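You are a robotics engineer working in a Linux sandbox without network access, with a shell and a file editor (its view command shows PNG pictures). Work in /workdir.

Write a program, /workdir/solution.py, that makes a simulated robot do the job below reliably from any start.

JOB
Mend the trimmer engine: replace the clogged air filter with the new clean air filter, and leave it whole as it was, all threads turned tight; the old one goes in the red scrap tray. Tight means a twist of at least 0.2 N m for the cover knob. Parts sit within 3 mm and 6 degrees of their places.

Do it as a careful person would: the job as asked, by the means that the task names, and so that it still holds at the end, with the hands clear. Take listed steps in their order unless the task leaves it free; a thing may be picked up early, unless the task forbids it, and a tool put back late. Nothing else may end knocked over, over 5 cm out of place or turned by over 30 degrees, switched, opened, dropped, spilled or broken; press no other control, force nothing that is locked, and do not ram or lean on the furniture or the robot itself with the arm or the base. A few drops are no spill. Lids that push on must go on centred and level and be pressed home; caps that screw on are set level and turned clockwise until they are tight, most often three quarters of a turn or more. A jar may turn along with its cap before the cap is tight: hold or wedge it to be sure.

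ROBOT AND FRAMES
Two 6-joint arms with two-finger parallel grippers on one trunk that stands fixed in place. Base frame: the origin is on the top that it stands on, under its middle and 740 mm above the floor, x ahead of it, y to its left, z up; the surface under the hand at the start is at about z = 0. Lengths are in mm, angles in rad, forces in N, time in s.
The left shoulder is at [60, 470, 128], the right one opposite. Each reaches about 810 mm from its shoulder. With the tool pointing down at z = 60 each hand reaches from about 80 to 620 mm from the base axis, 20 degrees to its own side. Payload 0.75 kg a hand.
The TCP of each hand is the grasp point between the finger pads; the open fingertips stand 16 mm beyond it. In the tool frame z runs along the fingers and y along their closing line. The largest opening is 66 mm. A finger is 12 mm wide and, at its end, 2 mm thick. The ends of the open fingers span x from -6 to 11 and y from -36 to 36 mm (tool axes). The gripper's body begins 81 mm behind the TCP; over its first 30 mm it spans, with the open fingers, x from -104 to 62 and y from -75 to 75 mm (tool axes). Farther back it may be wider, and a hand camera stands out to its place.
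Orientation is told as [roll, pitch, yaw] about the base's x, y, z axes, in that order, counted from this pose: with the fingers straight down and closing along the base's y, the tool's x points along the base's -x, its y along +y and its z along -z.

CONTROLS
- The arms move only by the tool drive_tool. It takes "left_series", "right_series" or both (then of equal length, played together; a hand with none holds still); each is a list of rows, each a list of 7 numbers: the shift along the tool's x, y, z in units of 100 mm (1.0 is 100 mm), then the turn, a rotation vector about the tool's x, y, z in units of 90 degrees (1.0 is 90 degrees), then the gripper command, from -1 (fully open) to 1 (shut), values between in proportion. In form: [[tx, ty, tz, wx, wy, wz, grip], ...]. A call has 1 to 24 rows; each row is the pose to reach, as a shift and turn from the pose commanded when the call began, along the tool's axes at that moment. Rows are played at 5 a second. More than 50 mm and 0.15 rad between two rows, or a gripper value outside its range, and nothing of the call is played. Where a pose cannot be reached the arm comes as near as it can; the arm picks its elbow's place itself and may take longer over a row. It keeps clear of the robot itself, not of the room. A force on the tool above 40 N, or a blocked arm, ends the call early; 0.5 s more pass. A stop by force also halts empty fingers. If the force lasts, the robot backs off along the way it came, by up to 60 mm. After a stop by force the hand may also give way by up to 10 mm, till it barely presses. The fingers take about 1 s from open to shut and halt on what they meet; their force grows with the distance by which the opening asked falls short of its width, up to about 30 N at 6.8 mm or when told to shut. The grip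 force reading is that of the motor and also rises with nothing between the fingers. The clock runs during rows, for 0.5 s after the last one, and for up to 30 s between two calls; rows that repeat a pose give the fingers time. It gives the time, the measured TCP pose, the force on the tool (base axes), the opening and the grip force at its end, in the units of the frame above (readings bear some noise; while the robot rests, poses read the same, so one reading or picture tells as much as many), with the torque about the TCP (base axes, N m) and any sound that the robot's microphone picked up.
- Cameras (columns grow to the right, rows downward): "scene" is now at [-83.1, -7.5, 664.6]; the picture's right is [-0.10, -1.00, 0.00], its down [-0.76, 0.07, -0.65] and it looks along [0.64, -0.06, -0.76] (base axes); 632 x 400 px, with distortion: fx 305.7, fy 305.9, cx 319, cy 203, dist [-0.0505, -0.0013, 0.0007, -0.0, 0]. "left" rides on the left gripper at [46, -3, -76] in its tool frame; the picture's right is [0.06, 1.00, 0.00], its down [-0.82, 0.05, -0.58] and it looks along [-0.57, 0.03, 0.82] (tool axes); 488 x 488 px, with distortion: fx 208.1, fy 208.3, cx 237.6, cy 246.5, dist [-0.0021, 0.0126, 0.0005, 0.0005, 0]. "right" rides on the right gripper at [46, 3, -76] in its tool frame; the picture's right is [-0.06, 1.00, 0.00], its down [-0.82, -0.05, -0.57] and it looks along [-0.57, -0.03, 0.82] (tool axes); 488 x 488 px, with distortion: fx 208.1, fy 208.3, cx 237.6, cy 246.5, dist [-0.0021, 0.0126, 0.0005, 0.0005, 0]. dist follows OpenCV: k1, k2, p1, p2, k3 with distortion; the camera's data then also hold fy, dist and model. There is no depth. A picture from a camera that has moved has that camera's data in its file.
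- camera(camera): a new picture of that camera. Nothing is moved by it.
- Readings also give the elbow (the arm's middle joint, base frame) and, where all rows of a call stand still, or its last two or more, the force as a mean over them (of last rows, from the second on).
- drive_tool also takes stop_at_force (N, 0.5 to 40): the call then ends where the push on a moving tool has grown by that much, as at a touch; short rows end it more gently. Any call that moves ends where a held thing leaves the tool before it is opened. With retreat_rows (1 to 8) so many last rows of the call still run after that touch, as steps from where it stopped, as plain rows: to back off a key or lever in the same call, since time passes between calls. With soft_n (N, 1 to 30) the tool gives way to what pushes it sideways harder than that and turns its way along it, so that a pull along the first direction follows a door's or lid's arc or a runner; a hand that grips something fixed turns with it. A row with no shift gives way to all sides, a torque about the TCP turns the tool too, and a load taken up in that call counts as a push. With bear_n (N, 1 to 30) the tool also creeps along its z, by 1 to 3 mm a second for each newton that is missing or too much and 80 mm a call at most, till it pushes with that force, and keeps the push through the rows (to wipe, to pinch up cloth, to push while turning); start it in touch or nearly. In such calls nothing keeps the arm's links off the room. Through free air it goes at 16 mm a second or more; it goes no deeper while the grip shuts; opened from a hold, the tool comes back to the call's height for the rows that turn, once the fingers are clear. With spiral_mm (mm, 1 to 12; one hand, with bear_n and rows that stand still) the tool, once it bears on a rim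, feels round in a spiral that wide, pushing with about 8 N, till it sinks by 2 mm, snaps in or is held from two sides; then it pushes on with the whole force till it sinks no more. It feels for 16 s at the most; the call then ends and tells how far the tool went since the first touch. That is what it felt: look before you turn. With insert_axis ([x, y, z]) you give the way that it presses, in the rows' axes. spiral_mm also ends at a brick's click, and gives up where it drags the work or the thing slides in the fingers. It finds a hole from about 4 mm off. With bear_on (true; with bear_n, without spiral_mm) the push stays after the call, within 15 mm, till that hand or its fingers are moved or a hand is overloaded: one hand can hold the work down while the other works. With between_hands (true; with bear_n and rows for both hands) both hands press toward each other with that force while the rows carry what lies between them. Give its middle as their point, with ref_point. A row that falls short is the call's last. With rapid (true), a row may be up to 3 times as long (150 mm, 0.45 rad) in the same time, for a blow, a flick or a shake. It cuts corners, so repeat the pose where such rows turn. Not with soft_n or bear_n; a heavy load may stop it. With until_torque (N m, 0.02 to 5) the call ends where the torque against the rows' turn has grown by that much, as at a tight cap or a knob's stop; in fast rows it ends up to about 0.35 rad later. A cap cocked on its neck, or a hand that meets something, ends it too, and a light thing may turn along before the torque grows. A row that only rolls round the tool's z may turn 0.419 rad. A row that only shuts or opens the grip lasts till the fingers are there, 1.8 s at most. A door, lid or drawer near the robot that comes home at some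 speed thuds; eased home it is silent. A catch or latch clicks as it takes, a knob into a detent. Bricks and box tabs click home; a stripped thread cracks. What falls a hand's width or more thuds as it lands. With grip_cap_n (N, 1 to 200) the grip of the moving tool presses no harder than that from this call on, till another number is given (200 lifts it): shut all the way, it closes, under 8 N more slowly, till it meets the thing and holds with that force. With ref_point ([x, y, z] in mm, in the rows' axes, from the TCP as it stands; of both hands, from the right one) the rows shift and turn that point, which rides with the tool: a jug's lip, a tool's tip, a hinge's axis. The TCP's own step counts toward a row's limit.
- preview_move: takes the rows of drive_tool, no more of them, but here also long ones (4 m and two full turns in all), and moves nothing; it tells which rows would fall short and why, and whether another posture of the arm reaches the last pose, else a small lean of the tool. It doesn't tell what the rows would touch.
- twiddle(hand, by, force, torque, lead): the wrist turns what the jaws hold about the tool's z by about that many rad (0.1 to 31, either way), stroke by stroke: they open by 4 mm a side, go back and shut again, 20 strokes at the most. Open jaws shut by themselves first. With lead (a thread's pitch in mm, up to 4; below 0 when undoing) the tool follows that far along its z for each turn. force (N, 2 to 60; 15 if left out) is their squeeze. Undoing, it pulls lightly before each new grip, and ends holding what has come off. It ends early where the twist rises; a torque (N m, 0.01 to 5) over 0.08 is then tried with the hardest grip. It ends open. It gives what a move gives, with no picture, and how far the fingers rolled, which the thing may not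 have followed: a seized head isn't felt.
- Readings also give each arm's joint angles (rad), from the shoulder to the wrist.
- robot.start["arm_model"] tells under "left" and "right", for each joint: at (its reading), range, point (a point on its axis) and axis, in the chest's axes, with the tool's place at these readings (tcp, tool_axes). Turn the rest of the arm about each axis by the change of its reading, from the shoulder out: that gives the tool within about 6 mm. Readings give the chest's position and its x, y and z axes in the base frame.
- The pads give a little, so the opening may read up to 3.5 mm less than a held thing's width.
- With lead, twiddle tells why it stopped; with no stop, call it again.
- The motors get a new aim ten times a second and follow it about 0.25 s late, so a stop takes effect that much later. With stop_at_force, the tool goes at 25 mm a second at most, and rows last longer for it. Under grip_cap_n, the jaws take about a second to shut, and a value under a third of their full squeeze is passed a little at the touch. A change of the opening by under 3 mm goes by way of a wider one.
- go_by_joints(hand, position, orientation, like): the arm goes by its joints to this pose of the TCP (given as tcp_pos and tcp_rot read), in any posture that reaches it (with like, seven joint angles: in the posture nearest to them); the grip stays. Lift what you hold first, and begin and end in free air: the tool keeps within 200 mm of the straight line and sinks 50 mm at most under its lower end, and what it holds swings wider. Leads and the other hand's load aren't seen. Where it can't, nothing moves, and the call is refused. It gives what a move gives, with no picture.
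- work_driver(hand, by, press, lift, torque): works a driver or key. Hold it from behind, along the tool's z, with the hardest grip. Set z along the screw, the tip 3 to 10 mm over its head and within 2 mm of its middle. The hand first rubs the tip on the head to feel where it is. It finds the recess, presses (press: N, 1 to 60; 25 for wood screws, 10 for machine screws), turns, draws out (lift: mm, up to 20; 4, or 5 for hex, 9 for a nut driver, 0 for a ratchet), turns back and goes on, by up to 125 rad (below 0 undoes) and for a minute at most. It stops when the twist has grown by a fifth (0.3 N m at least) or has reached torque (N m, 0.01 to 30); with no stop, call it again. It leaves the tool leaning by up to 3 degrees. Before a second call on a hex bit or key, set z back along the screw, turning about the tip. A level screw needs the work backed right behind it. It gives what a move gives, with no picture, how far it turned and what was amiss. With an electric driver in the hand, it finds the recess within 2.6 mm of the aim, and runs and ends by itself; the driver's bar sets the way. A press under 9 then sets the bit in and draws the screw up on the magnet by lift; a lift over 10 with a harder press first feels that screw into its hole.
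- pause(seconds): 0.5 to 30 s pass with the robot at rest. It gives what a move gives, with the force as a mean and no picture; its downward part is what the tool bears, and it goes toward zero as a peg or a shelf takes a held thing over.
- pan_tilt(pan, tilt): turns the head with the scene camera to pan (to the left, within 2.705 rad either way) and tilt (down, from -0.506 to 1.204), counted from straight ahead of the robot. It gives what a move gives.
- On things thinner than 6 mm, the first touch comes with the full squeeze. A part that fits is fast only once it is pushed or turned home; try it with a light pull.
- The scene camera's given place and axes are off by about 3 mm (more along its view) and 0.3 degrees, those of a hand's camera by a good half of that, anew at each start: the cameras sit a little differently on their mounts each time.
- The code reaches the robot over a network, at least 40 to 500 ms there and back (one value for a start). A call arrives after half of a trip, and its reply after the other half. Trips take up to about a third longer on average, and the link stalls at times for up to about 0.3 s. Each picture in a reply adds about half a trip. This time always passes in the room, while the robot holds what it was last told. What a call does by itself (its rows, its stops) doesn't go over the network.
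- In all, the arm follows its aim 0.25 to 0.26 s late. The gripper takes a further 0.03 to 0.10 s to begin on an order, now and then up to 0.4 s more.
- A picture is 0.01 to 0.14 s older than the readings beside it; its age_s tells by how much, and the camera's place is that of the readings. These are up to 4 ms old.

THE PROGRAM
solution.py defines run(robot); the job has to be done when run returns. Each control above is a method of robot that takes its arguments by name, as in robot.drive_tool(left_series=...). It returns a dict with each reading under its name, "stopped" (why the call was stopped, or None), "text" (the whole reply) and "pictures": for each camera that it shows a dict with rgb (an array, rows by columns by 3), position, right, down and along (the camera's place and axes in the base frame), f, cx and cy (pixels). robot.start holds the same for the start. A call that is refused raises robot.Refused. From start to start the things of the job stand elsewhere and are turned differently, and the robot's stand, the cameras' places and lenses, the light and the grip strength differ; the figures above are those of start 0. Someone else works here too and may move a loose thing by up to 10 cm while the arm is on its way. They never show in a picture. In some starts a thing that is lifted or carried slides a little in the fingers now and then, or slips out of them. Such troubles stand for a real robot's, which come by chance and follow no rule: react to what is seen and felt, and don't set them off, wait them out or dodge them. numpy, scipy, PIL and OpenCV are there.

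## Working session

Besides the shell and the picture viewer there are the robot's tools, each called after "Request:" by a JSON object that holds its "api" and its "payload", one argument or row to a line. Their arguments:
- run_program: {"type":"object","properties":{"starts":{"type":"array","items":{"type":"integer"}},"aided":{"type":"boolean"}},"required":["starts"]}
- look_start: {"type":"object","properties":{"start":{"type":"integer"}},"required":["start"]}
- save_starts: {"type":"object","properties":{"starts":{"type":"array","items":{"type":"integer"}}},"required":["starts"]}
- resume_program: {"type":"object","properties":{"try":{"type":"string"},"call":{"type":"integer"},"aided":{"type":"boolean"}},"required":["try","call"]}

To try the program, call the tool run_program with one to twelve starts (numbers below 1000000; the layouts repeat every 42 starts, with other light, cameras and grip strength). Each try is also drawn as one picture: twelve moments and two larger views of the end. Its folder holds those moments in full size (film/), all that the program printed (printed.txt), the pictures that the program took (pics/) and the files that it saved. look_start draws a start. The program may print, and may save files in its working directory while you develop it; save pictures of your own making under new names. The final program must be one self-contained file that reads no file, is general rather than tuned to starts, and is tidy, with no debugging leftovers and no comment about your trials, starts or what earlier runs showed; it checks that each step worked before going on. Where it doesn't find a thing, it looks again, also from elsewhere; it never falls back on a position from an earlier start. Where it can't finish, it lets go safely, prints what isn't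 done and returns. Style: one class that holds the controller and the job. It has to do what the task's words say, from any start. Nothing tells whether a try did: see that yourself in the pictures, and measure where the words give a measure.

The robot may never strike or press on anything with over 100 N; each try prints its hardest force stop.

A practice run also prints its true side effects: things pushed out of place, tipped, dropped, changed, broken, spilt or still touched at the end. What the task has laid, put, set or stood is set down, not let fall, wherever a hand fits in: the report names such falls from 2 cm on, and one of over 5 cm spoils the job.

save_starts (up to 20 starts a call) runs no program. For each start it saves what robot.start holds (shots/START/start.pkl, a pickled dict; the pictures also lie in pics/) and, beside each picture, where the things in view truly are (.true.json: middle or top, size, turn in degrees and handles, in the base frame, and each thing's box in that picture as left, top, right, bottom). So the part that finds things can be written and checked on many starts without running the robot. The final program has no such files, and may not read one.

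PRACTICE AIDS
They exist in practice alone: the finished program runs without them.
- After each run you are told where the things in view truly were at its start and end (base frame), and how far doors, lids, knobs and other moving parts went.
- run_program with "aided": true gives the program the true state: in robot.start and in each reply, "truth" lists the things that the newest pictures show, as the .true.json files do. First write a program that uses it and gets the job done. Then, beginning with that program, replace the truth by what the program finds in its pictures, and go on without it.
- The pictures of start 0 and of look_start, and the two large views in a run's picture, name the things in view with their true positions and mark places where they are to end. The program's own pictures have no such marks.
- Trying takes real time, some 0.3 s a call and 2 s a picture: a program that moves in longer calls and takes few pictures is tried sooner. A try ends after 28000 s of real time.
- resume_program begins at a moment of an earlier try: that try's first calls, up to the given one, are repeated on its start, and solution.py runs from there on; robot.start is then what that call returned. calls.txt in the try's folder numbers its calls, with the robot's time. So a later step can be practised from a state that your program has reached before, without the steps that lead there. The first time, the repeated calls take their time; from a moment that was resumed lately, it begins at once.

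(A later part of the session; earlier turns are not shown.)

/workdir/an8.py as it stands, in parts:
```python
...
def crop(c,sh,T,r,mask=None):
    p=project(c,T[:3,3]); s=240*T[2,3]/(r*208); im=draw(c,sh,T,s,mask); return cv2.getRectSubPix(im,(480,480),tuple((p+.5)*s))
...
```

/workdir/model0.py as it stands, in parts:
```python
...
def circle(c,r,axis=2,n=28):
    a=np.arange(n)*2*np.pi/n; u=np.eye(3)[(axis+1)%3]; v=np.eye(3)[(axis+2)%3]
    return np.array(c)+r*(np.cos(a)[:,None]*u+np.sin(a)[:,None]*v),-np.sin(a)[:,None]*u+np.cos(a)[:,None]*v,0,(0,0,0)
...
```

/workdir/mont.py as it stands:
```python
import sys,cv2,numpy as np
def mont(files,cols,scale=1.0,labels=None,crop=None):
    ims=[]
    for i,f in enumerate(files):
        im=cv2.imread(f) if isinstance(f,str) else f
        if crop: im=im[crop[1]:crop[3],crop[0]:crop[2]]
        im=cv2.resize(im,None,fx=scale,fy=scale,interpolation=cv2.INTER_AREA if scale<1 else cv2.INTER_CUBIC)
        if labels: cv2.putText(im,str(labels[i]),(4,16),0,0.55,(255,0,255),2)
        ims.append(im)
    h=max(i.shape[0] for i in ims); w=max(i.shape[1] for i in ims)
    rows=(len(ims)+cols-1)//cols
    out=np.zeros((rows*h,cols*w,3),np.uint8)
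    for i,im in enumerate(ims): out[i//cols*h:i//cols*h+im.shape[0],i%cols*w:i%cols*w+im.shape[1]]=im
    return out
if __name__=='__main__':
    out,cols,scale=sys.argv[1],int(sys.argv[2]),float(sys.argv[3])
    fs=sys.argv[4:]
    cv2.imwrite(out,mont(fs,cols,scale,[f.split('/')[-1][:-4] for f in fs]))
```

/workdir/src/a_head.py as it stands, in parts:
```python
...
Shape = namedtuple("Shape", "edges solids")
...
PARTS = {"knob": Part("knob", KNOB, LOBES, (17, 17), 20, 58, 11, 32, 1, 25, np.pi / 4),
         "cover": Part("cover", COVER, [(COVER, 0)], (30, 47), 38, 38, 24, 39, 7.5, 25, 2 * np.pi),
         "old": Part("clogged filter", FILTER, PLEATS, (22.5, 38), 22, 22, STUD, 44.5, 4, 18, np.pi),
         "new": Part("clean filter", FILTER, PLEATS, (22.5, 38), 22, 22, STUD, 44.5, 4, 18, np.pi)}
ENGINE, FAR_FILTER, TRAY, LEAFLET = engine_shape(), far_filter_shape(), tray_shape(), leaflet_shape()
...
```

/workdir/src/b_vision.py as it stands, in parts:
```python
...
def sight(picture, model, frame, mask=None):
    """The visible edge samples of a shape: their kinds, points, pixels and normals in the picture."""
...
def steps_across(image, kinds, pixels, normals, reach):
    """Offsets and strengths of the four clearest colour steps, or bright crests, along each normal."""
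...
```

```bash
cd /workdir && cut -c1-190 runs/013_start0/printed.txt | head -190
```

```text
[survey ] n=0 t=0
    d1 t3 l to [260. 423. 310.] err [-1.3  0.5 -0.1] [0.6 0.1 0.2] F [5.1, -2.0, 3.7] w 65.8 n 11 
    d3 t7 r to [ 260. -423.  310.] err [-1.8 -1.6 -0.8] [-0.8  0.2  0. ] F [5.0, 0.2, 3.1] w 65.9 n 15 
    d7 t16 r to [368. -76. 260.] err [-5.5  3.6 -3.3] [ 0.4  0.5 -0.8] F [-8.0, -9.9, -7.8] w 65.9 n 16 
    p8 engine/ sup 0.87 n 176 strain 2 [-7.4 -0.9 -4.1] [2.2 1.3 0.1]
    d9 t20 r to [ 260. -423.  310.] err [-1.8 -1.1 -1.5] [-0.8 -0.3  0.1] F [4.2, 1.8, 3.6] w 65.9 n 15 
    d10 t24 l to [367. 135. 260.] err [-2.7 -2.  -2.3] [-0.4  0.3  0.3] F [-8.4, 8.5, -6.2] w 65.8 n 13 
    p11 engine/ sup 0.82 n 135 strain 6 [24.9  4.8  8.2] [ 0.1 -5.2  4.7]
[visit new] n=11 t=24
    d12 t27 l to [360. 327. 130.] err [ 1.4 -1.3 -2. ] [ 0.5  0.2 -0.3] F [7.2, -4.0, 1.2] w 65.8 n 9 
    p13 engine/ sup 0.00 n 0 strain 0 [0. 0. 0.] [0. 0. 0.]
    p13 new/table sup 0.83 n 185 strain 2 [-1.4 -1.   0.4] [-0.9 -0.1 -0.7]
      = T new [385.0, 313.0, 15.0] -69.0 0 est [377.2 317.1  15. ]
[undo_knob ] n=13 t=27
[stroke ] n=13 t=27
   -> ['left', 0.0, np.float64(-3.5071501506417553), np.float64(1.7928498493582448)] 0.0s
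[reach_for left knob] n=13 t=27
    d15 t36 l to [266.  58. 272.] err [-0.4  0.4 -0.2] [ 0.7  0.5 -0.1] F [-6.0, 12.1, -7.4] w 65.8 n 29 
    p16 engine/ sup 0.73 n 284 strain 1 [-3.1 -1.8  0.5] [-0.1  0.   0.3]
      = TE [261.0, 4.0] -102.0
    d17 t38 l to [266.  60. 225.] err [-0.5 -1.5 -2.9] [ 0.3 -0.5  0.1] F [6.6, -13.0, 4.8] w 49.6 n 3 
    p18 engine/ sup 0.74 n 237 strain 5 [ 0.9 -0.   0.9] [0.3 0.  0.1]
      = TE [261.0, 4.0] -102.0
    d19 t40 l to [266.  60. 197.] err [1.9 0.8 0.3] [ 0.4  0.6 -0.4] F [7.5, -12.4, 3.7] w 49.6 n 5 
    d20 t41 l to [266.  60. 197.] err [0.3 0.4 0.7] [-0.2  0.1  0.1] F [-4.2, 7.0, -5.0] w 49.6 n 1 
    p21 engine/ sup 0.72 n 184 strain 1 [-0.1  0.2  0.3] [0.1 0.1 0. ]
      = TE [261.0, 4.0] -102.0
    p22 engine/ sup 0.71 n 184 strain 1 [-0.1 -0.   0.1] [0.1 0.1 0.1]
    p22 knob/engine sup 0.92 n 62 strain 1 [-0.   0.7 -0. ] [ 0.4 -0.3 -0.2]
      = knob [-0.   0.7 -0. ] [ 0.4 -0.3] yaw -0.2 TE [261.0, 4.0] -102.0 T knob [274.0, 56.0, 186.0] -102.0 0 est [266.3  60.1 185.6]
    s24 t48 spin 5.30 F [-2.7, 3.7, 0.2] M [-0.11, -0.51, 0.02] w 30.6 j6 2.742 
    d25 t49 l to [267.  61. 202.] err [-0.1  0.  -3.4] [-0.2 -0.3 -0.2] F [-4.7, 10.4, -13.8] w 30.6 n 2 
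    s27 t54 spin -5.30 F [1.5, -1.2, 1.1] M [0.2, 0.11, -0.02] w 49.6 j6 -2.538 
    p28 engine/ sup 0.72 n 210 strain 0 [0.1 0.1 0.2] [-0.  0.  0.]
    p28 knob/engine sup 0.90 n 62 strain 0 [0.  0.6 0.8] [ 0.2 -0.2  0.2]
      = knob [0.  0.6 0.8] [ 0.2 -0.2] yaw 0.2 TE [261.0, 4.0] -102.0 T knob [274.0, 56.0, 187.0] -158.0 0 est [266.2  59.9 186.5]
    d29 t56 l to [266.  60. 197.] err [ 0.9 -0.2 -1.5] [0.2 0.  0.2] F [6.4, -12.3, 3.5] w 49.6 n 2 
    s31 t61 spin 5.30 F [3.9, -7.0, 0.1] M [-0.1, -0.3, -0.03] w 32.4 j6 2.744 
    d32 t62 l to [266.  60. 200.] err [-0.5  0.9 -2.5] [-0.1 -0.1 -0.5] F [-2.7, 6.6, -12.8] w 31.7 n 2 
    s34 t67 spin -5.30 F [4.3, -9.2, 3.5] M [0.16, 0.13, -0.03] w 50.5 j6 -2.541 
    p35 engine/ sup 0.76 n 201 strain 1 [-0.2 -0.5  0.3] [-0.  -0.   0.2]
    p35 knob/engine sup 0.93 n 61 strain 2 [-0.   0.5  0.8] [ 0.2  0.3 -5.4]
      = knob [-0.   0.5  1.6] [0.2 0.3] yaw -5.4 TE [261.0, 5.0] -102.0 T knob [274.0, 56.0, 188.0] 152.0 0 est [265.8  60.4 187.2]
    d36 t69 l to [265.  60. 198.] err [ 0.4 -0.1  2.4] [0.  0.3 0.1] F [1.3, -3.0, 4.6] w 50.5 n 2 
    s38 t74 spin 5.30 F [0.6, -1.8, 4.4] M [-0.05, -0.22, -0.05] w 32.9 j6 2.752 
    d39 t75 l to [266.  61. 203.] err [-0.1  0.1 -3.4] [ 0.  -0.2 -0.3] F [-3.9, 7.5, -9.7] w 32.9 n 2 
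    s41 t80 spin -5.30 F [1.6, -2.9, 2.4] M [0.16, 0.18, 0.01] w 50.0 j6 -2.529 
    p42 engine/ sup 0.77 n 212 strain 0 [ 0.3 -0.4  0.1] [-0.   0.   0.1]
    p42 knob/engine sup 0.93 n 61 strain 2 [0.  0.6 0.8] [ 0.3  0.1 -5.8]
      = knob [0.  0.6 2.4] [0.3 0.1] yaw -5.8 TE [261.0, 5.0] -102.0 T knob [274.0, 56.0, 189.0] 95.0 0 est [265.6  60.1 188. ]
    d43 t82 l to [265.  60. 199.] err [0.4 0.3 0.6] [0.1 0.  0. ] F [1.9, -4.0, 4.4] w 50.0 n 1 
    s45 t87 spin 5.30 F [1.3, -0.8, 1.8] M [-0.06, -0.11, -0.02] w 32.3 j6 2.751 
    d46 t89 l to [266.  61. 201.] err [-0.   0.  -3.3] [-0.3 -0.5 -0.2] F [-4.4, 9.1, -12.7] w 32.3 n 2 
    s48 t93 spin -5.30 F [1.6, -0.4, -1.1] M [0.15, 0.11, 0.03] w 50.4 j6 -2.529 
    p49 engine/ sup 0.75 n 192 strain 1 [-0.5 -0.2  0.1] [-0.   0.1  0.2]
    p49 knob/engine sup 0.91 n 62 strain 4 [-0.2  0.7  0.8] [ 0.3 -0.2 -8.1]
      = knob [-0.2  0.7  3.2] [ 0.3 -0.2] yaw -8.1 TE [261.0, 5.0] -102.0 T knob [274.0, 56.0, 189.0] 36.0 0 est [265.7  60.6 188.9]
    s51 t100 spin 5.30 F [0.2, 1.3, -0.2] M [-0.03, 0.02, -0.08] w 30.8 j6 2.747 
    d52 t101 l to [266.  61. 203.] err [-0.1  0.1 -3.5] [ 0.  -0.  -0.4] F [-3.3, 5.7, -13.8] w 30.8 n 2 
    s54 t106 spin -5.30 F [-1.1, 2.8, -2.0] M [-0.13, -0.01, -0.04] w 49.6 j6 -2.531 
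    p55 engine/ sup 0.77 n 201 strain 0 [ 0.1  0.1 -0. ] [-0.1 -0.  -0.1]
    p55 knob/engine sup 0.93 n 62 strain 1 [-0.1  0.6  0.7] [0.2 0.1 1.4]
      = knob [-0.1  0.6  3.9] [0.2 0.1] yaw 1.4 TE [261.0, 5.0] -102.0 T knob [274.0, 56.0, 190.0] -21.0 0 est [265.7  60.4 189.5]
    d56 t107 l to [265.  60. 201.] err [-0.4 -1.1 -0.6] [ 0.1 -0.2  0.4] F [6.1, -13.4, 3.4] w 49.6 n 1 
    s58 t113 spin 5.30 F [2.3, -3.7, -0.4] M [-0.13, -0.2, -0.02] w 31.5 j6 2.752 
    d59 t114 l to [266.  60. 204.] err [-0.2  1.3 -2.9] [-0.1 -0.3 -0.3] F [-2.3, 3.2, -12.3] w 31.0 n 2 
    s61 t119 spin -5.30 F [5.8, -11.4, 4.1] M [0.2, 0.1, -0.02] w 49.9 j6 -2.532 
    p62 engine/ sup 0.76 n 201 strain 1 [-0.3 -0.3  0.3] [-0.  0. -0.]
    p62 knob/engine sup 0.95 n 62 strain 1 [-0.2  0.7  1.1] [ 0.  -0.4 -1.4]
      = knob [-0.2  0.7  5. ] [ 0.  -0.4] yaw -1.4 TE [261.0, 5.0] -102.0 T knob [273.0, 56.0, 191.0] -69.0 0 est [265.4  60.8 190.7]
    d63 t121 l to [265.  61. 202.] err [-0.3  0.2 -0.4] [0.  0.2 0.3] F [3.1, -5.5, 4.8] w 49.9 n 1 
    s65 t126 spin 5.30 F [3.7, -5.4, 7.8] M [0.21, 0.13, -0.09] w 32.7 j6 2.763 
    d66 t127 l to [266.  62. 205.] err [-0.1  0.1 -3.4] [-0.1 -0.4 -0.2] F [-5.4, 9.7, -12.6] w 32.7 n 2 
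    s68 t132 spin -5.30 F [-0.3, -0.8, 0.3] M [-0.05, 0.03, 0.03] w 49.6 j6 -2.522 
    p69 engine/ sup 0.74 n 200 strain 0 [-0.1  0.4 -0.1] [ 0.   0.  -0.1]
    p69 knob/engine sup 0.89 n 64 strain 1 [0.  0.6 0.6] [ 0.4  0.1 -0.7]
      = knob [0.  0.6 5.7] [0.4 0.1] yaw -0.7 TE [261.0, 5.0] -102.0 T knob [273.0, 57.0, 192.0] -125.0 0 est [265.7  60.7 191.3]
    d70 t134 l to [265.  61. 202.] err [-0.7 -0.1 -0.4] [0.1 0.1 0.5] F [5.1, -13.3, 2.9] w 49.6 n 1 
    s72 t139 spin 5.30 F [1.4, -2.8, -0.3] M [-0.21, -0.08, 0.02] w 33.0 j6 2.751 
    d73 t140 l to [266.  62. 206.] err [-0.4  0.1  0.4] [ 0.   0.  -0.3] F [1.2, -2.4, -2.7] w 33.0 n 2 
    d74 t142 l to [266.  62. 209.] err [-0.4  0.1 -0.3] [ 0.   0.1 -0.2] F [-3.9, 7.0, -5.3] w 33.0 n 2 
[lift_off left knob] n=74 t=142
    d75 t143 l to [265.  62. 215.] err [ 0.1  0.8 -0.2] [-0.   0.  -0.1] F [-3.3, 6.0, -5.1] w 33.0 n 2 
    p76 knob/left sup 0.94 n 45 strain 1 [ 0.  -0.7  0.8] [-0.5  0.1 -2.7]
    p76 engine/ sup 0.78 n 159 strain 3 [-0.4  0.9  0.2] [-0.  -0.  -0.3]
      = knob [-1.2 -0.8 18.8] [-0.8  0.3] yaw 99.8 inhand [ 0.7 -0.   0.2] [-0.5 -0.1] TE [261.0, 5.0] -102.0 T knob [273.0, 58.0, 205.0] 178.0 0 est [265.3  62.3 204.5]
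[plan knob] n=76 t=143
   -> ['left', ([-0.0, 1.0, 0.0], 66, [0.0, 0.01]), ([430.0, 170.0, 20.0], -158, [0.0, 0.0]), True] 0.4s
[set_down knob] n=76 t=143
    d78 t153 l to [430. 169.  55.] err [-0.9 -1.4  5.7] [ 0.7 -0.7 -0.1] F [0.5, -0.3, 2.8] w 33.0 n 34 
    p79 knob/left sup 0.90 n 45 strain 0 [-0.1 -0.   0.2] [-0.5  0.1 -0. ]
    p79 engine/ sup 0.00 n 0 strain 0 [0. 0. 0.] [0. 0. 0.]
      = inhand [0.7 0.  0. ] [-1.  -0.3] T knob [437.0, 163.0, 50.0] 22.0 1 est [429.  168.5  50.8]
    d80 t155 l to [430. 169.  34.] err [-0.2 -1.2 -0.6] [-0.  -0.3  0. ] F [0.8, 0.8, 2.7] w 33.0 n 5 
    ! 81 ["stopped in row 10 (left hand): the force on the tool changed by as much as was asked; the commanded pose now lies on the row's lin"]
    d81 t158 l to [430. 169.  10.] err [-0.1 -0.9  9.2] [ 0.1 -0.   0.1] F [-0.6, 0.3, -0.7] w 33.0 n 12 STOP
    d83 t161 l to [429. 170.  49.] err [-1.2  1.9 -5.8] [ 0.1  1.  -0.2] F [1.0, 0.1, -4.9] w 50.0 n 3 
    p84 engine/ sup 0.00 n 0 strain 0 [0. 0. 0.] [0. 0. 0.]
    p84 knob/table sup 0.70 n 63 strain 0 [ 0.2  0.  -1.1] [-0.  0. -0.]
      = T knob [438.0, 164.0, 10.0] 22.0 0 est [429.7 169.    9.3]
[plan cover] n=84 t=161
   -> ['left', ([0.0, 0.0, 8.0], 0, [0.0, 0.0]), ([210.0, 250.0, 38.0], -90, [0.0, 0.0]), True] 1.1s
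[reach_for left cover] n=84 t=161
    d85 t167 l to [266.  61. 258.] err [-1.  -2.4 -2.7] [-0.8  0.1  0.1] F [7.0, -14.5, 6.4] w 65.8 n 15 
    p86 engine/ sup 0.82 n 331 strain 1 [0.7 0.8 0.7] [ 0.  -0.1 -0.1]
      = TE [261.0, 5.0] -102.0
    d87 t169 l to [266.  61. 211.] err [-0.6 -0.5 -0.4] [-0.3 -0.2 -0.2] F [7.0, -13.9, 4.9] w 57.2 n 3 
    p88 engine/ sup 0.78 n 271 strain 1 [-0.1 -0.2  0.3] [-0.1 -0.1  0.2]
      = TE [261.0, 5.0] -102.0
    d89 t172 l to [266.  61. 183.] err [0.4 0.5 0.7] [ 0.3 -0.  -0.2] F [7.0, -12.8, 2.9] w 57.2 n 6 
[lift_off left cover] n=90 t=173
    d91 t176 l to [266.  62. 240.] err [-1.3  2.9  3.2] [ 0.3  0.1 -0.3] F [-5.6, 10.3, -7.1] w 39.1 n 12 
    p92 cover/left sup 0.86 n 102 strain 1 [-0.8 -0.5  0.7] [ 0.4 -0.1  0.4]
    p92 engine/ sup 0.86 n 127 strain 1 [-0.1 -0.4 -0.3] [ 0. -0.  0.]
      = cover [-3.1 -2.1 60.2] [ 0.3 -0.4] yaw 0.6 inhand [0.4 0.  7.7] [ 0.1 -0.6] TE [261.0, 5.0] -102.0 T cover [272.0, 60.0, 217.0] -101.0 1 est [264.8  64.4 217.1]
[set_down cover] n=92 t=176
    d93 t181 l to [210. 250.  81.] err [-0.8 -0.1  0.6] [ 0.7  0.3 -0.2] F [0.5, -1.1, 3.1] w 39.1 n 16 
    p94 cover/left sup 0.79 n 102 strain 0 [ 0.1  0.2 -0.2] [-0.   0.1  0.2]
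    p94 engine/ sup 0.00 n 0 strain 0 [0. 0. 0.] [0. 0. 0.]
      = inhand [ 0.1 -0.   7.9] [ 0.1 -0.6] T cover [218.0, 245.0, 54.0] -90.0 1 est [209.3 249.6  54.5]
    d95 t184 l to [210. 250.  60.] err [ 0.6 -0.7 -1.1] [ 0.3 -0.2 -0.2] F [1.6, 0.4, 2.9] w 39.1 n 4 
    ! 96 ["stopped in row 9 (left hand): the force on the tool changed by as much as was asked; the commanded pose now lies on the row's line"]
    d96 t186 l to [210. 250.  36.] err [ 0.4 -1.1 10.5] [ 0.2 -0.4  0.3] F [2.0, -3.2, -0.7] w 39.1 n 12 STOP
    d98 t189 l to [209. 251.  76.] err [-0.7  1.3 -0.9] [-0.4  0.1 -0.3] F [0.8, -0.4, -5.9] w 56.9 n 3 
    p99 engine/ sup 0.00 n 0 strain 0 [0. 0. 0.] [0. 0. 0.]
    p99 cover/table sup 0.83 n 138 strain 0 [0.1 0.2 0.2] [ 0.   0.1 -0.3]
      = T cover [219.0, 245.0, 19.0] -91.0 0 est [210.6 248.8  19.2]
[plan old] n=99 t=189
   -> ['left', ([0.0, -2.0, 5.0], 90, [0.0, 0.2]), ([110.0, 150.0, 22.0], 180, [0.0, 0.0]), False] 2.0s
[reach_for left old] n=99 t=189
    d100 t195 l to [264.  62. 240.] err [-1.2  1.1  1.2] [-0.1 -0.   0.2] F [2.8, -4.1, 4.0] w 66.1 n 14 
    p101 engine/ sup 0.83 n 218 strain 1 [0.1 0.2 1.6] [ 0.1 -0.2  0.1]
      = TE [261.0, 5.0] -102.0
    d102 t197 l to [264.  62. 193.] err [-0.3 -0.4 -1.5] [-0.2 -0.   0.1] F [0.9, -1.9, 3.9] w 63.1 n 3 
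    p103 engine/ sup 0.78 n 144 strain 2 [-0.  -0.3 -0.8] [ 0.  -0.  -0.1]
      = TE [261.0, 5.0] -102.0
    d104 t200 l to [264.  62. 165.] err [ 0.6 -0.3 -2.5] [-0.2  0.2  0.2] F [0.4, -0.8, 3.1] w 63.1 n 6 
    d105 t201 l to [264.  62. 165.] err [ 0.7 -0.7 -3.2] [-0.3  0.1 -0.4] F [3.4, -6.5, 0.9] w 63.1 n 1 
    p106 engine/ sup 0.77 n 122 strain 2 [ 0.3  0.4 -0.2] [0.1 0.  0.1]
      = TE [261.0, 5.0] -102.0
    d107 t203 l to [264.  62. 165.] err [-0.6  0.4 -4.2] [-0.3  0.5 -0. ] F [5.0, -10.4, 1.3] w 63.1 n 1 
    p108 engine/ sup 0.80 n 122 strain 1 [ 0.3  0.1 -0.2] [0.  0.  0.1]
      = TE [261.0, 5.0] -102.0
    d109 t204 l to [264.  62. 165.] err [-0.9  0.8 -0.6] [-0.6  0.   0.4] F [2.0, -3.1, -3.1] w 63.1 n 1 
    p110 engine/ sup 0.77 n 125 strain 3 [ 0.  -0.4 -0.6] [ 0.   0.1 -0.1]
      = TE [261.0, 5.0] -102.0
[lift_off left old] n=111 t=207
    d112 t210 l to [263.  62. 223.] err [-1.3  0.5 -2.7] [-0.3  0.2 -0.1] F [-3.4, 5.6, -5.6] w 44.6 n 12 
    p113 old/left sup 0.91 n 158 strain 4 [-0.7  1.7 -2. ] [2.2 0.3 0.1]
    p113 engine/ sup 0.84 n 123 strain 2 [ 0.1  0.2 -0.5] [ 0.1  0.  -0. ]
      = old [-1.1  0.2 51.8] [1.9 0.5] yaw 0.2 inhand [-3.2  0.2  9.5] [-9.4  0. ] TE [261.0, 5.0] -102.0 T old [272.0, 58.0, 203.0] -102.0 0 est [266.7  62.2 200.6]
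[set_down old] n=113 t=210
    d115 t217 l to [110. 155.  66.] err [ 1.8 -0.4  2. ] [-0.6 -0.6  0.3] F [0.1, -1.5, 3.2] w 44.6 n 22 
    p116 old/left sup 0.82 n 155 strain 6 [ 0.1 -2.   2.6] [-2.5  0.2  0.2]
    p116 engine/ sup 0.73 n 40 strain 1 [-0.7  1.1  0.8] [ 0.  -0.1  0.1]
      = inhand [-1.6  0.1  6.6] [-11.9  -0.2] TE [261.0, 5.0] -102.0 T old [119.0, 148.0, 50.0] 179.0 2 est [111.7 152.5  50.1]
    d117 t220 l to [110. 153.  42.] err [-0.2  0.1  0.4] [-0.  -0.  -0.1] F [0.4, -0.3, 4.3] w 44.6 n 5 
    ! 118 ["stopped in row 11 (left hand): the force on the tool changed by as much as was asked; the commanded pose now lies on the row's lin"]
    d118 t223 l to [110. 153.  18.] err [ 0.2 -2.1  9.7] [ 0.3 -0.6  0.1] F [-0.1, -2.3, 0.7] w 44.6 n 13 STOP
    d120 t225 l to [110. 151.  58.] err [-0.2  2.  -2. ] [-0.1  0.7  0.1] F [-0.3, -0.3, -6.2] w 62.7 n 3 
    p121 engine/ sup 0.66 n 62 strain 0 [0.  0.2 0.2] [ 0. -0.  0.]
    p121 old/table sup 0.84 n 161 strain 1 [-0.2  0.1 -0.4] [-0.4  0.  -0.1]
      = TE [261.0, 5.0] -102.0 T old [118.0, 143.0, 11.0] 180.0 0 est [110.3 147.8  10.6]
[plan old] n=121 t=225
   -> ['right', ([0.0, 2.0, 5.0], -90, [-0.0, -0.2]), ([259.0, -279.0, 26.0], 6, [0.0, 0.0]), True] 0.1s
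[reach_for right old] n=121 t=225
    d122 t231 l to [260. 423. 310.] err [-1.7  0.1 -0.9] [ 0.5  0.4 -0.2] F [1.3, -0.4, -4.8] w 62.7 n 18 
    d124 t240 r to [110. 143. 101.] err [ -5.2   0.3 -11. ] [ 0.4  1.  -0.4] F [-1.3, -16.3, -2.0] w 65.9 n 35 
    p125 engine/ sup 0.00 n 0 strain 0 [0. 0. 0.] [0. 0. 0.]
    p125 old/table sup 0.35 n 161 strain 25 [20.1 10.8  2. ] [ 0.2 -0.5  0.6]
Trouble at 'put the clogged filter in the red tray': the clogged filter isn't where it was
[recover ] n=125 t=240
    d127 t243 r to [104. 131. 130.] err [ -0.5  -0.1 -13.8] [-0.3  1.1 -0. ] F [1.1, 21.3, 2.0] w 65.9 n 5 
[search old] n=127 t=243
Trouble at 'put the clogged filter in the red tray': the clogged filter isn't to be seen
[recover ] n=127 t=243
    d129 t246 r to [103. 117. 157.] err [ 0.3 -0.9 -5. ] [0.2 0.8 0. ] F [0.2, 3.2, -3.8] w 65.9 n 5 
Not done: put the clogged filter in the red tray; fit the clean filter; fit the cover; start the knob on its thread; tighten the knob
    d131 t254 r to [ 260. -423.  310.] err [-1.6 -4.6  0.8] [-2.1 -0.   0.1] F [4.6, 0.6, 4.4] w 65.9 n 32 
END t 254.0 calls 131 offsets [ 14.   7.   4. -68.  54. -72.] [ 0.5 -0.9  1.8] [-7. -1. -3. 28. 39.  6.] [0.6 0.6 0.7]
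```

View /workdir/runs/013_start0/film.png

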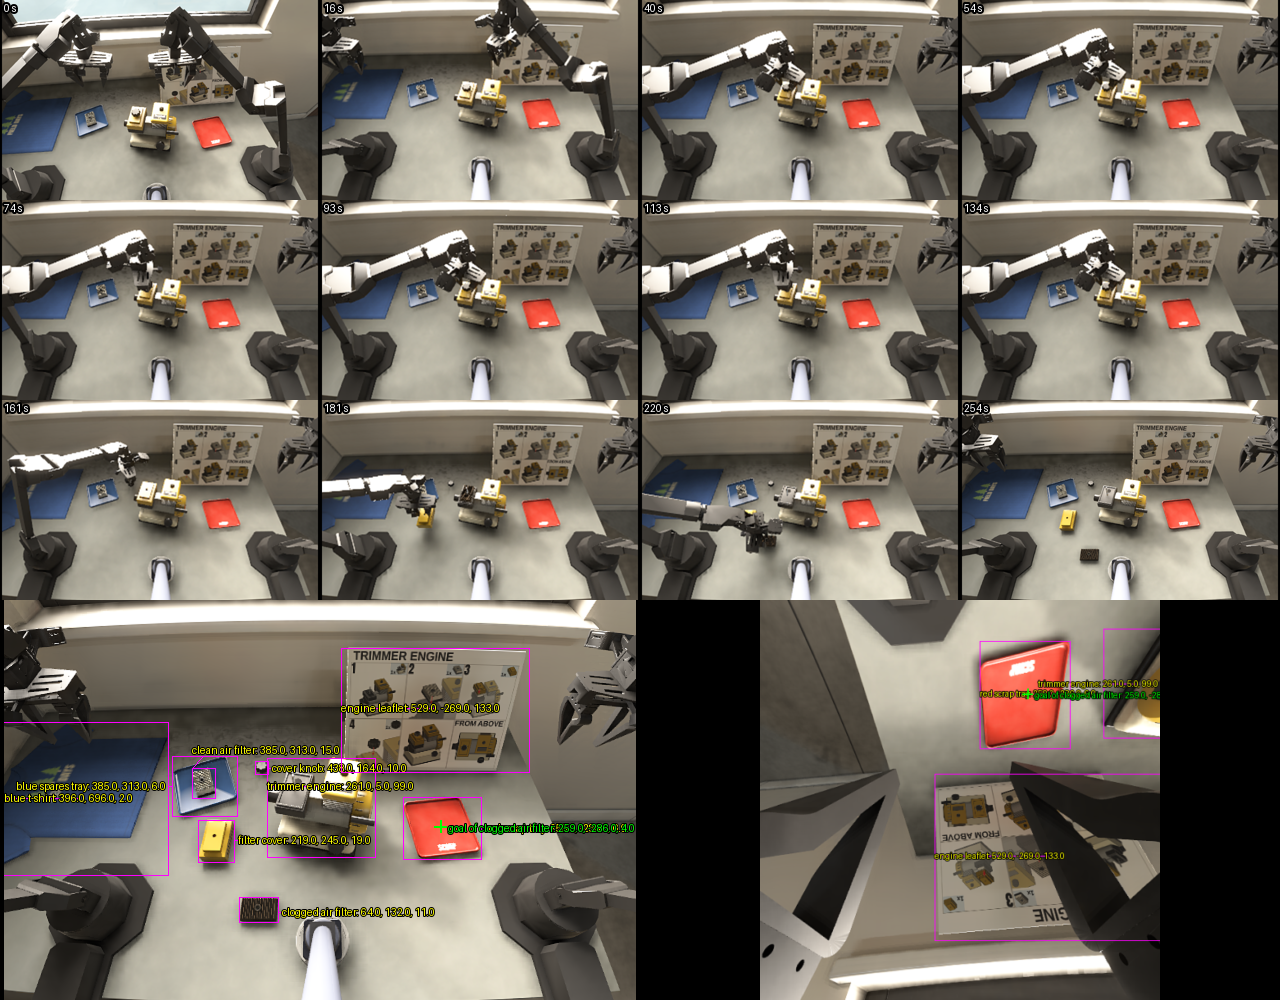

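```bash
cd /workdir && cat > ov.py <<'EOF'
# ov.py RUN n[:crop] ... : overlays of traces
import sys,pickle,json,glob
exec(''.join(open(f'/workdir/src/{n}.py').read() for n in('a_head','b_vision','c_arm')))
from mont import mont
np.set_printoptions(precision=2,suppress=True,linewidth=200)
def load(run):
    return pickle.load(open(glob.glob(f'/workdir/runs/{run}*/log.pkl')[0],'rb'))
def pic(run,n):
    f=glob.glob(f'/workdir/runs/{run}*/pics/{n:03d}_*.png')[0]; j=json.load(open(f[:-4]+'.json'))
    j=j.get('camera',j); j['rgb']=cv2.imread(f)[...,::-1].copy(); return j
def mask_of(t): return np.unpackbits(t['mask']).reshape(488,488)
def model_of(t): return Shape(*t['model']) if t['model'] else TRAY if t['name']=='tray' else PARTS[t['name']].shape
def draw(c,model,T,s,mask,im):
    k,X,uv,n=sight(c,model,T,mask)
    if len(k)==0: return im
    off,g=steps_across(c['rgb'].astype(np.float32),k,uv,n,3); good=((np.abs(off)<1)&(g>6)).any(1)
    for p,o in zip(uv,good): cv2.circle(im,tuple(((p+.5)*s*8-4).astype(int)),int(8*1.3),(0,200,0) if o else (255,0,255),-1,cv2.LINE_AA,3)
    return im
def overlay(run,L,n,s=1.0,crop=None):
    c=pic(run,n); im=cv2.resize(c['rgb'][...,::-1],None,fx=s,fy=s,interpolation=cv2.INTER_CUBIC)
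    for t in L['traces']:
        if t['n']==n: draw(c,model_of(t),t['fit'][0],s,mask_of(t),im)
    if crop: im=im[int(crop[1]*s):int(crop[3]*s),int(crop[0]*s):int(crop[2]*s)]
    return im
if __name__=='__main__':
    run,s,cols=sys.argv[1],float(sys.argv[2]),int(sys.argv[3]); L=load(run); a=sys.argv[4:]; crop=None
    if ',' in a[0]: crop=list(map(int,a.pop(0).split(',')))
    cv2.imwrite('/workdir/v/a.png',mont([overlay(run,L,int(n),s,crop) for n in a],cols,1,a))
EOF
rm -f v/a.png; ls runs/013_start0/pics | tail -8; cat runs/013_start0/pics/125_right.json | head -c 600; python3 ov.py 013 2.2 3 130,60,350,330 106 113 116 121 125 13
```

```text
139_left.json
139_left.png
142_left.json
142_left.png
148_left.json
148_left.png
153_right.json
153_right.pngcat: runs/013_start0/pics/125_right.json: No such file or directory
Traceback (most recent call last):
  File "/workdir/ov.py", line 28, in <module>
    cv2.imwrite('/workdir/v/a.png',mont([overlay(run,L,int(n),s,crop) for n in a],cols,1,a))
                                         ~~~~~~~^^^^^^^^^^^^^^^^^^^^^
  File "/workdir/ov.py", line 20, in overlay
    c=pic(run,n); im=cv2.resize(c['rgb'][...,::-1],None,fx=s,fy=s,interpolation=cv2.INTER_CUBIC)
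  File "/workdir/ov.py", line 9, in pic
    f=glob.glob(f'/workdir/runs/{run}*/pics/{n:03d}_*.png')[0]; j=json.load(open(f[:-4]+'.json'))
      ~~~~~~~~~~~~~~~~~~~~~~~~~~~~~~~~~~~~~~~~~~~~~~~~~~~~~^^^
IndexError: list index out of range
```

View /workdir/v/a.png

```text
The path /workdir/v/a.png does not exist. Please provide a valid path.
```

```bash
cd /workdir && head -30 runs/013_start0/calls.txt | cut -c1-150; tail -3 runs/013_start0/calls.txt | cut -c1-150; cat runs/013_start0/pics/153_right.json | head -c 700; ls runs/013_start0/pics | grep png | tr '\n' ' '
```

```text
1 2.9 s drive_tool
2 3.2 s camera
3 7.3 s drive_tool
4 7.6 s camera
5 9.2 s pan_tilt
6 9.4 s camera
7 15.8 s drive_tool
8 16.0 s camera
9 20.5 s drive_tool
10 24.0 s drive_tool
11 24.2 s camera
12 27.4 s drive_tool
13 27.7 s camera
14 33.0 s drive_tool
15 35.6 s drive_tool
16 35.9 s camera
17 37.7 s drive_tool
18 37.9 s camera
19 40.1 s drive_tool
20 41.1 s drive_tool
21 41.4 s camera
22 42.0 s camera
23 44.0 s drive_tool
24 47.7 s drive_tool
25 48.9 s drive_tool
26 50.1 s drive_tool
27 53.6 s drive_tool
28 53.9 s camera
29 55.7 s drive_tool
30 57.3 s drive_tool
129 245.8 s drive_tool
130 250.8 s drive_tool
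131 254.0 s drive_tool
{"position": [102.0, 88.6, 154.0], "right": [-0.9985, 0.0475, -0.0271], "down": [0.0121, 0.6745, 0.7382], "along": [0.0534, 0.7368, -0.6741], "f": 208.1, "cx": 237.6, "cy": 246.5, "fy": 208.3, "dist": [-0.0021, 0.0126, 0.0005, 0.0005, 0], "model": "radial", "age_s": 0.025}000_left.png 000_right.png 000_scene.png 002_left.png 005_right.png 007_scene.png 010_right.png 014_left.png 016_left.png 020_left.png 022_left.png 026_left.png 027_left.png 035_left.png 044_left.png 053_left.png 062_left.png 070_left.png 079_left.png 087_left.png 096_left.png 100_left.png 106_left.png 108_left.png 110_left.png 115_left.png 118_left.png 123_left.png 126_left.png 128_left.png 131_left.png 133_left.png 135_left.png 139_left.png 142_left.png 148_left.png 153_right.png 
```

```bash
cd /workdir && python3 - <<'EOF'
s=open('ov.py').read()
s=s.replace("""    f=glob.glob(f'/workdir/runs/{run}*/pics/{n:03d}_*.png')[0]; j=""","""    cams=[l[0] for l in load(run)['log'] if l[1]=='camera']
    f=sorted([f for f in glob.glob(f'/workdir/runs/{run}*/pics/*.png') if '/000_' not in f],key=lambda f:int(f.split('/')[-1].split('_')[0]))[cams.index(n)]; j=""")
s=s.replace("def load(run):","import functools\n@functools.lru_cache(8)\ndef load(run):")
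open('ov.py','w').write(s)
EOF
rm -f v/a.png; python3 ov.py 013 2.2 3 130,60,350,330 106 113 116 121 125 13
```

```text
(no output)
```

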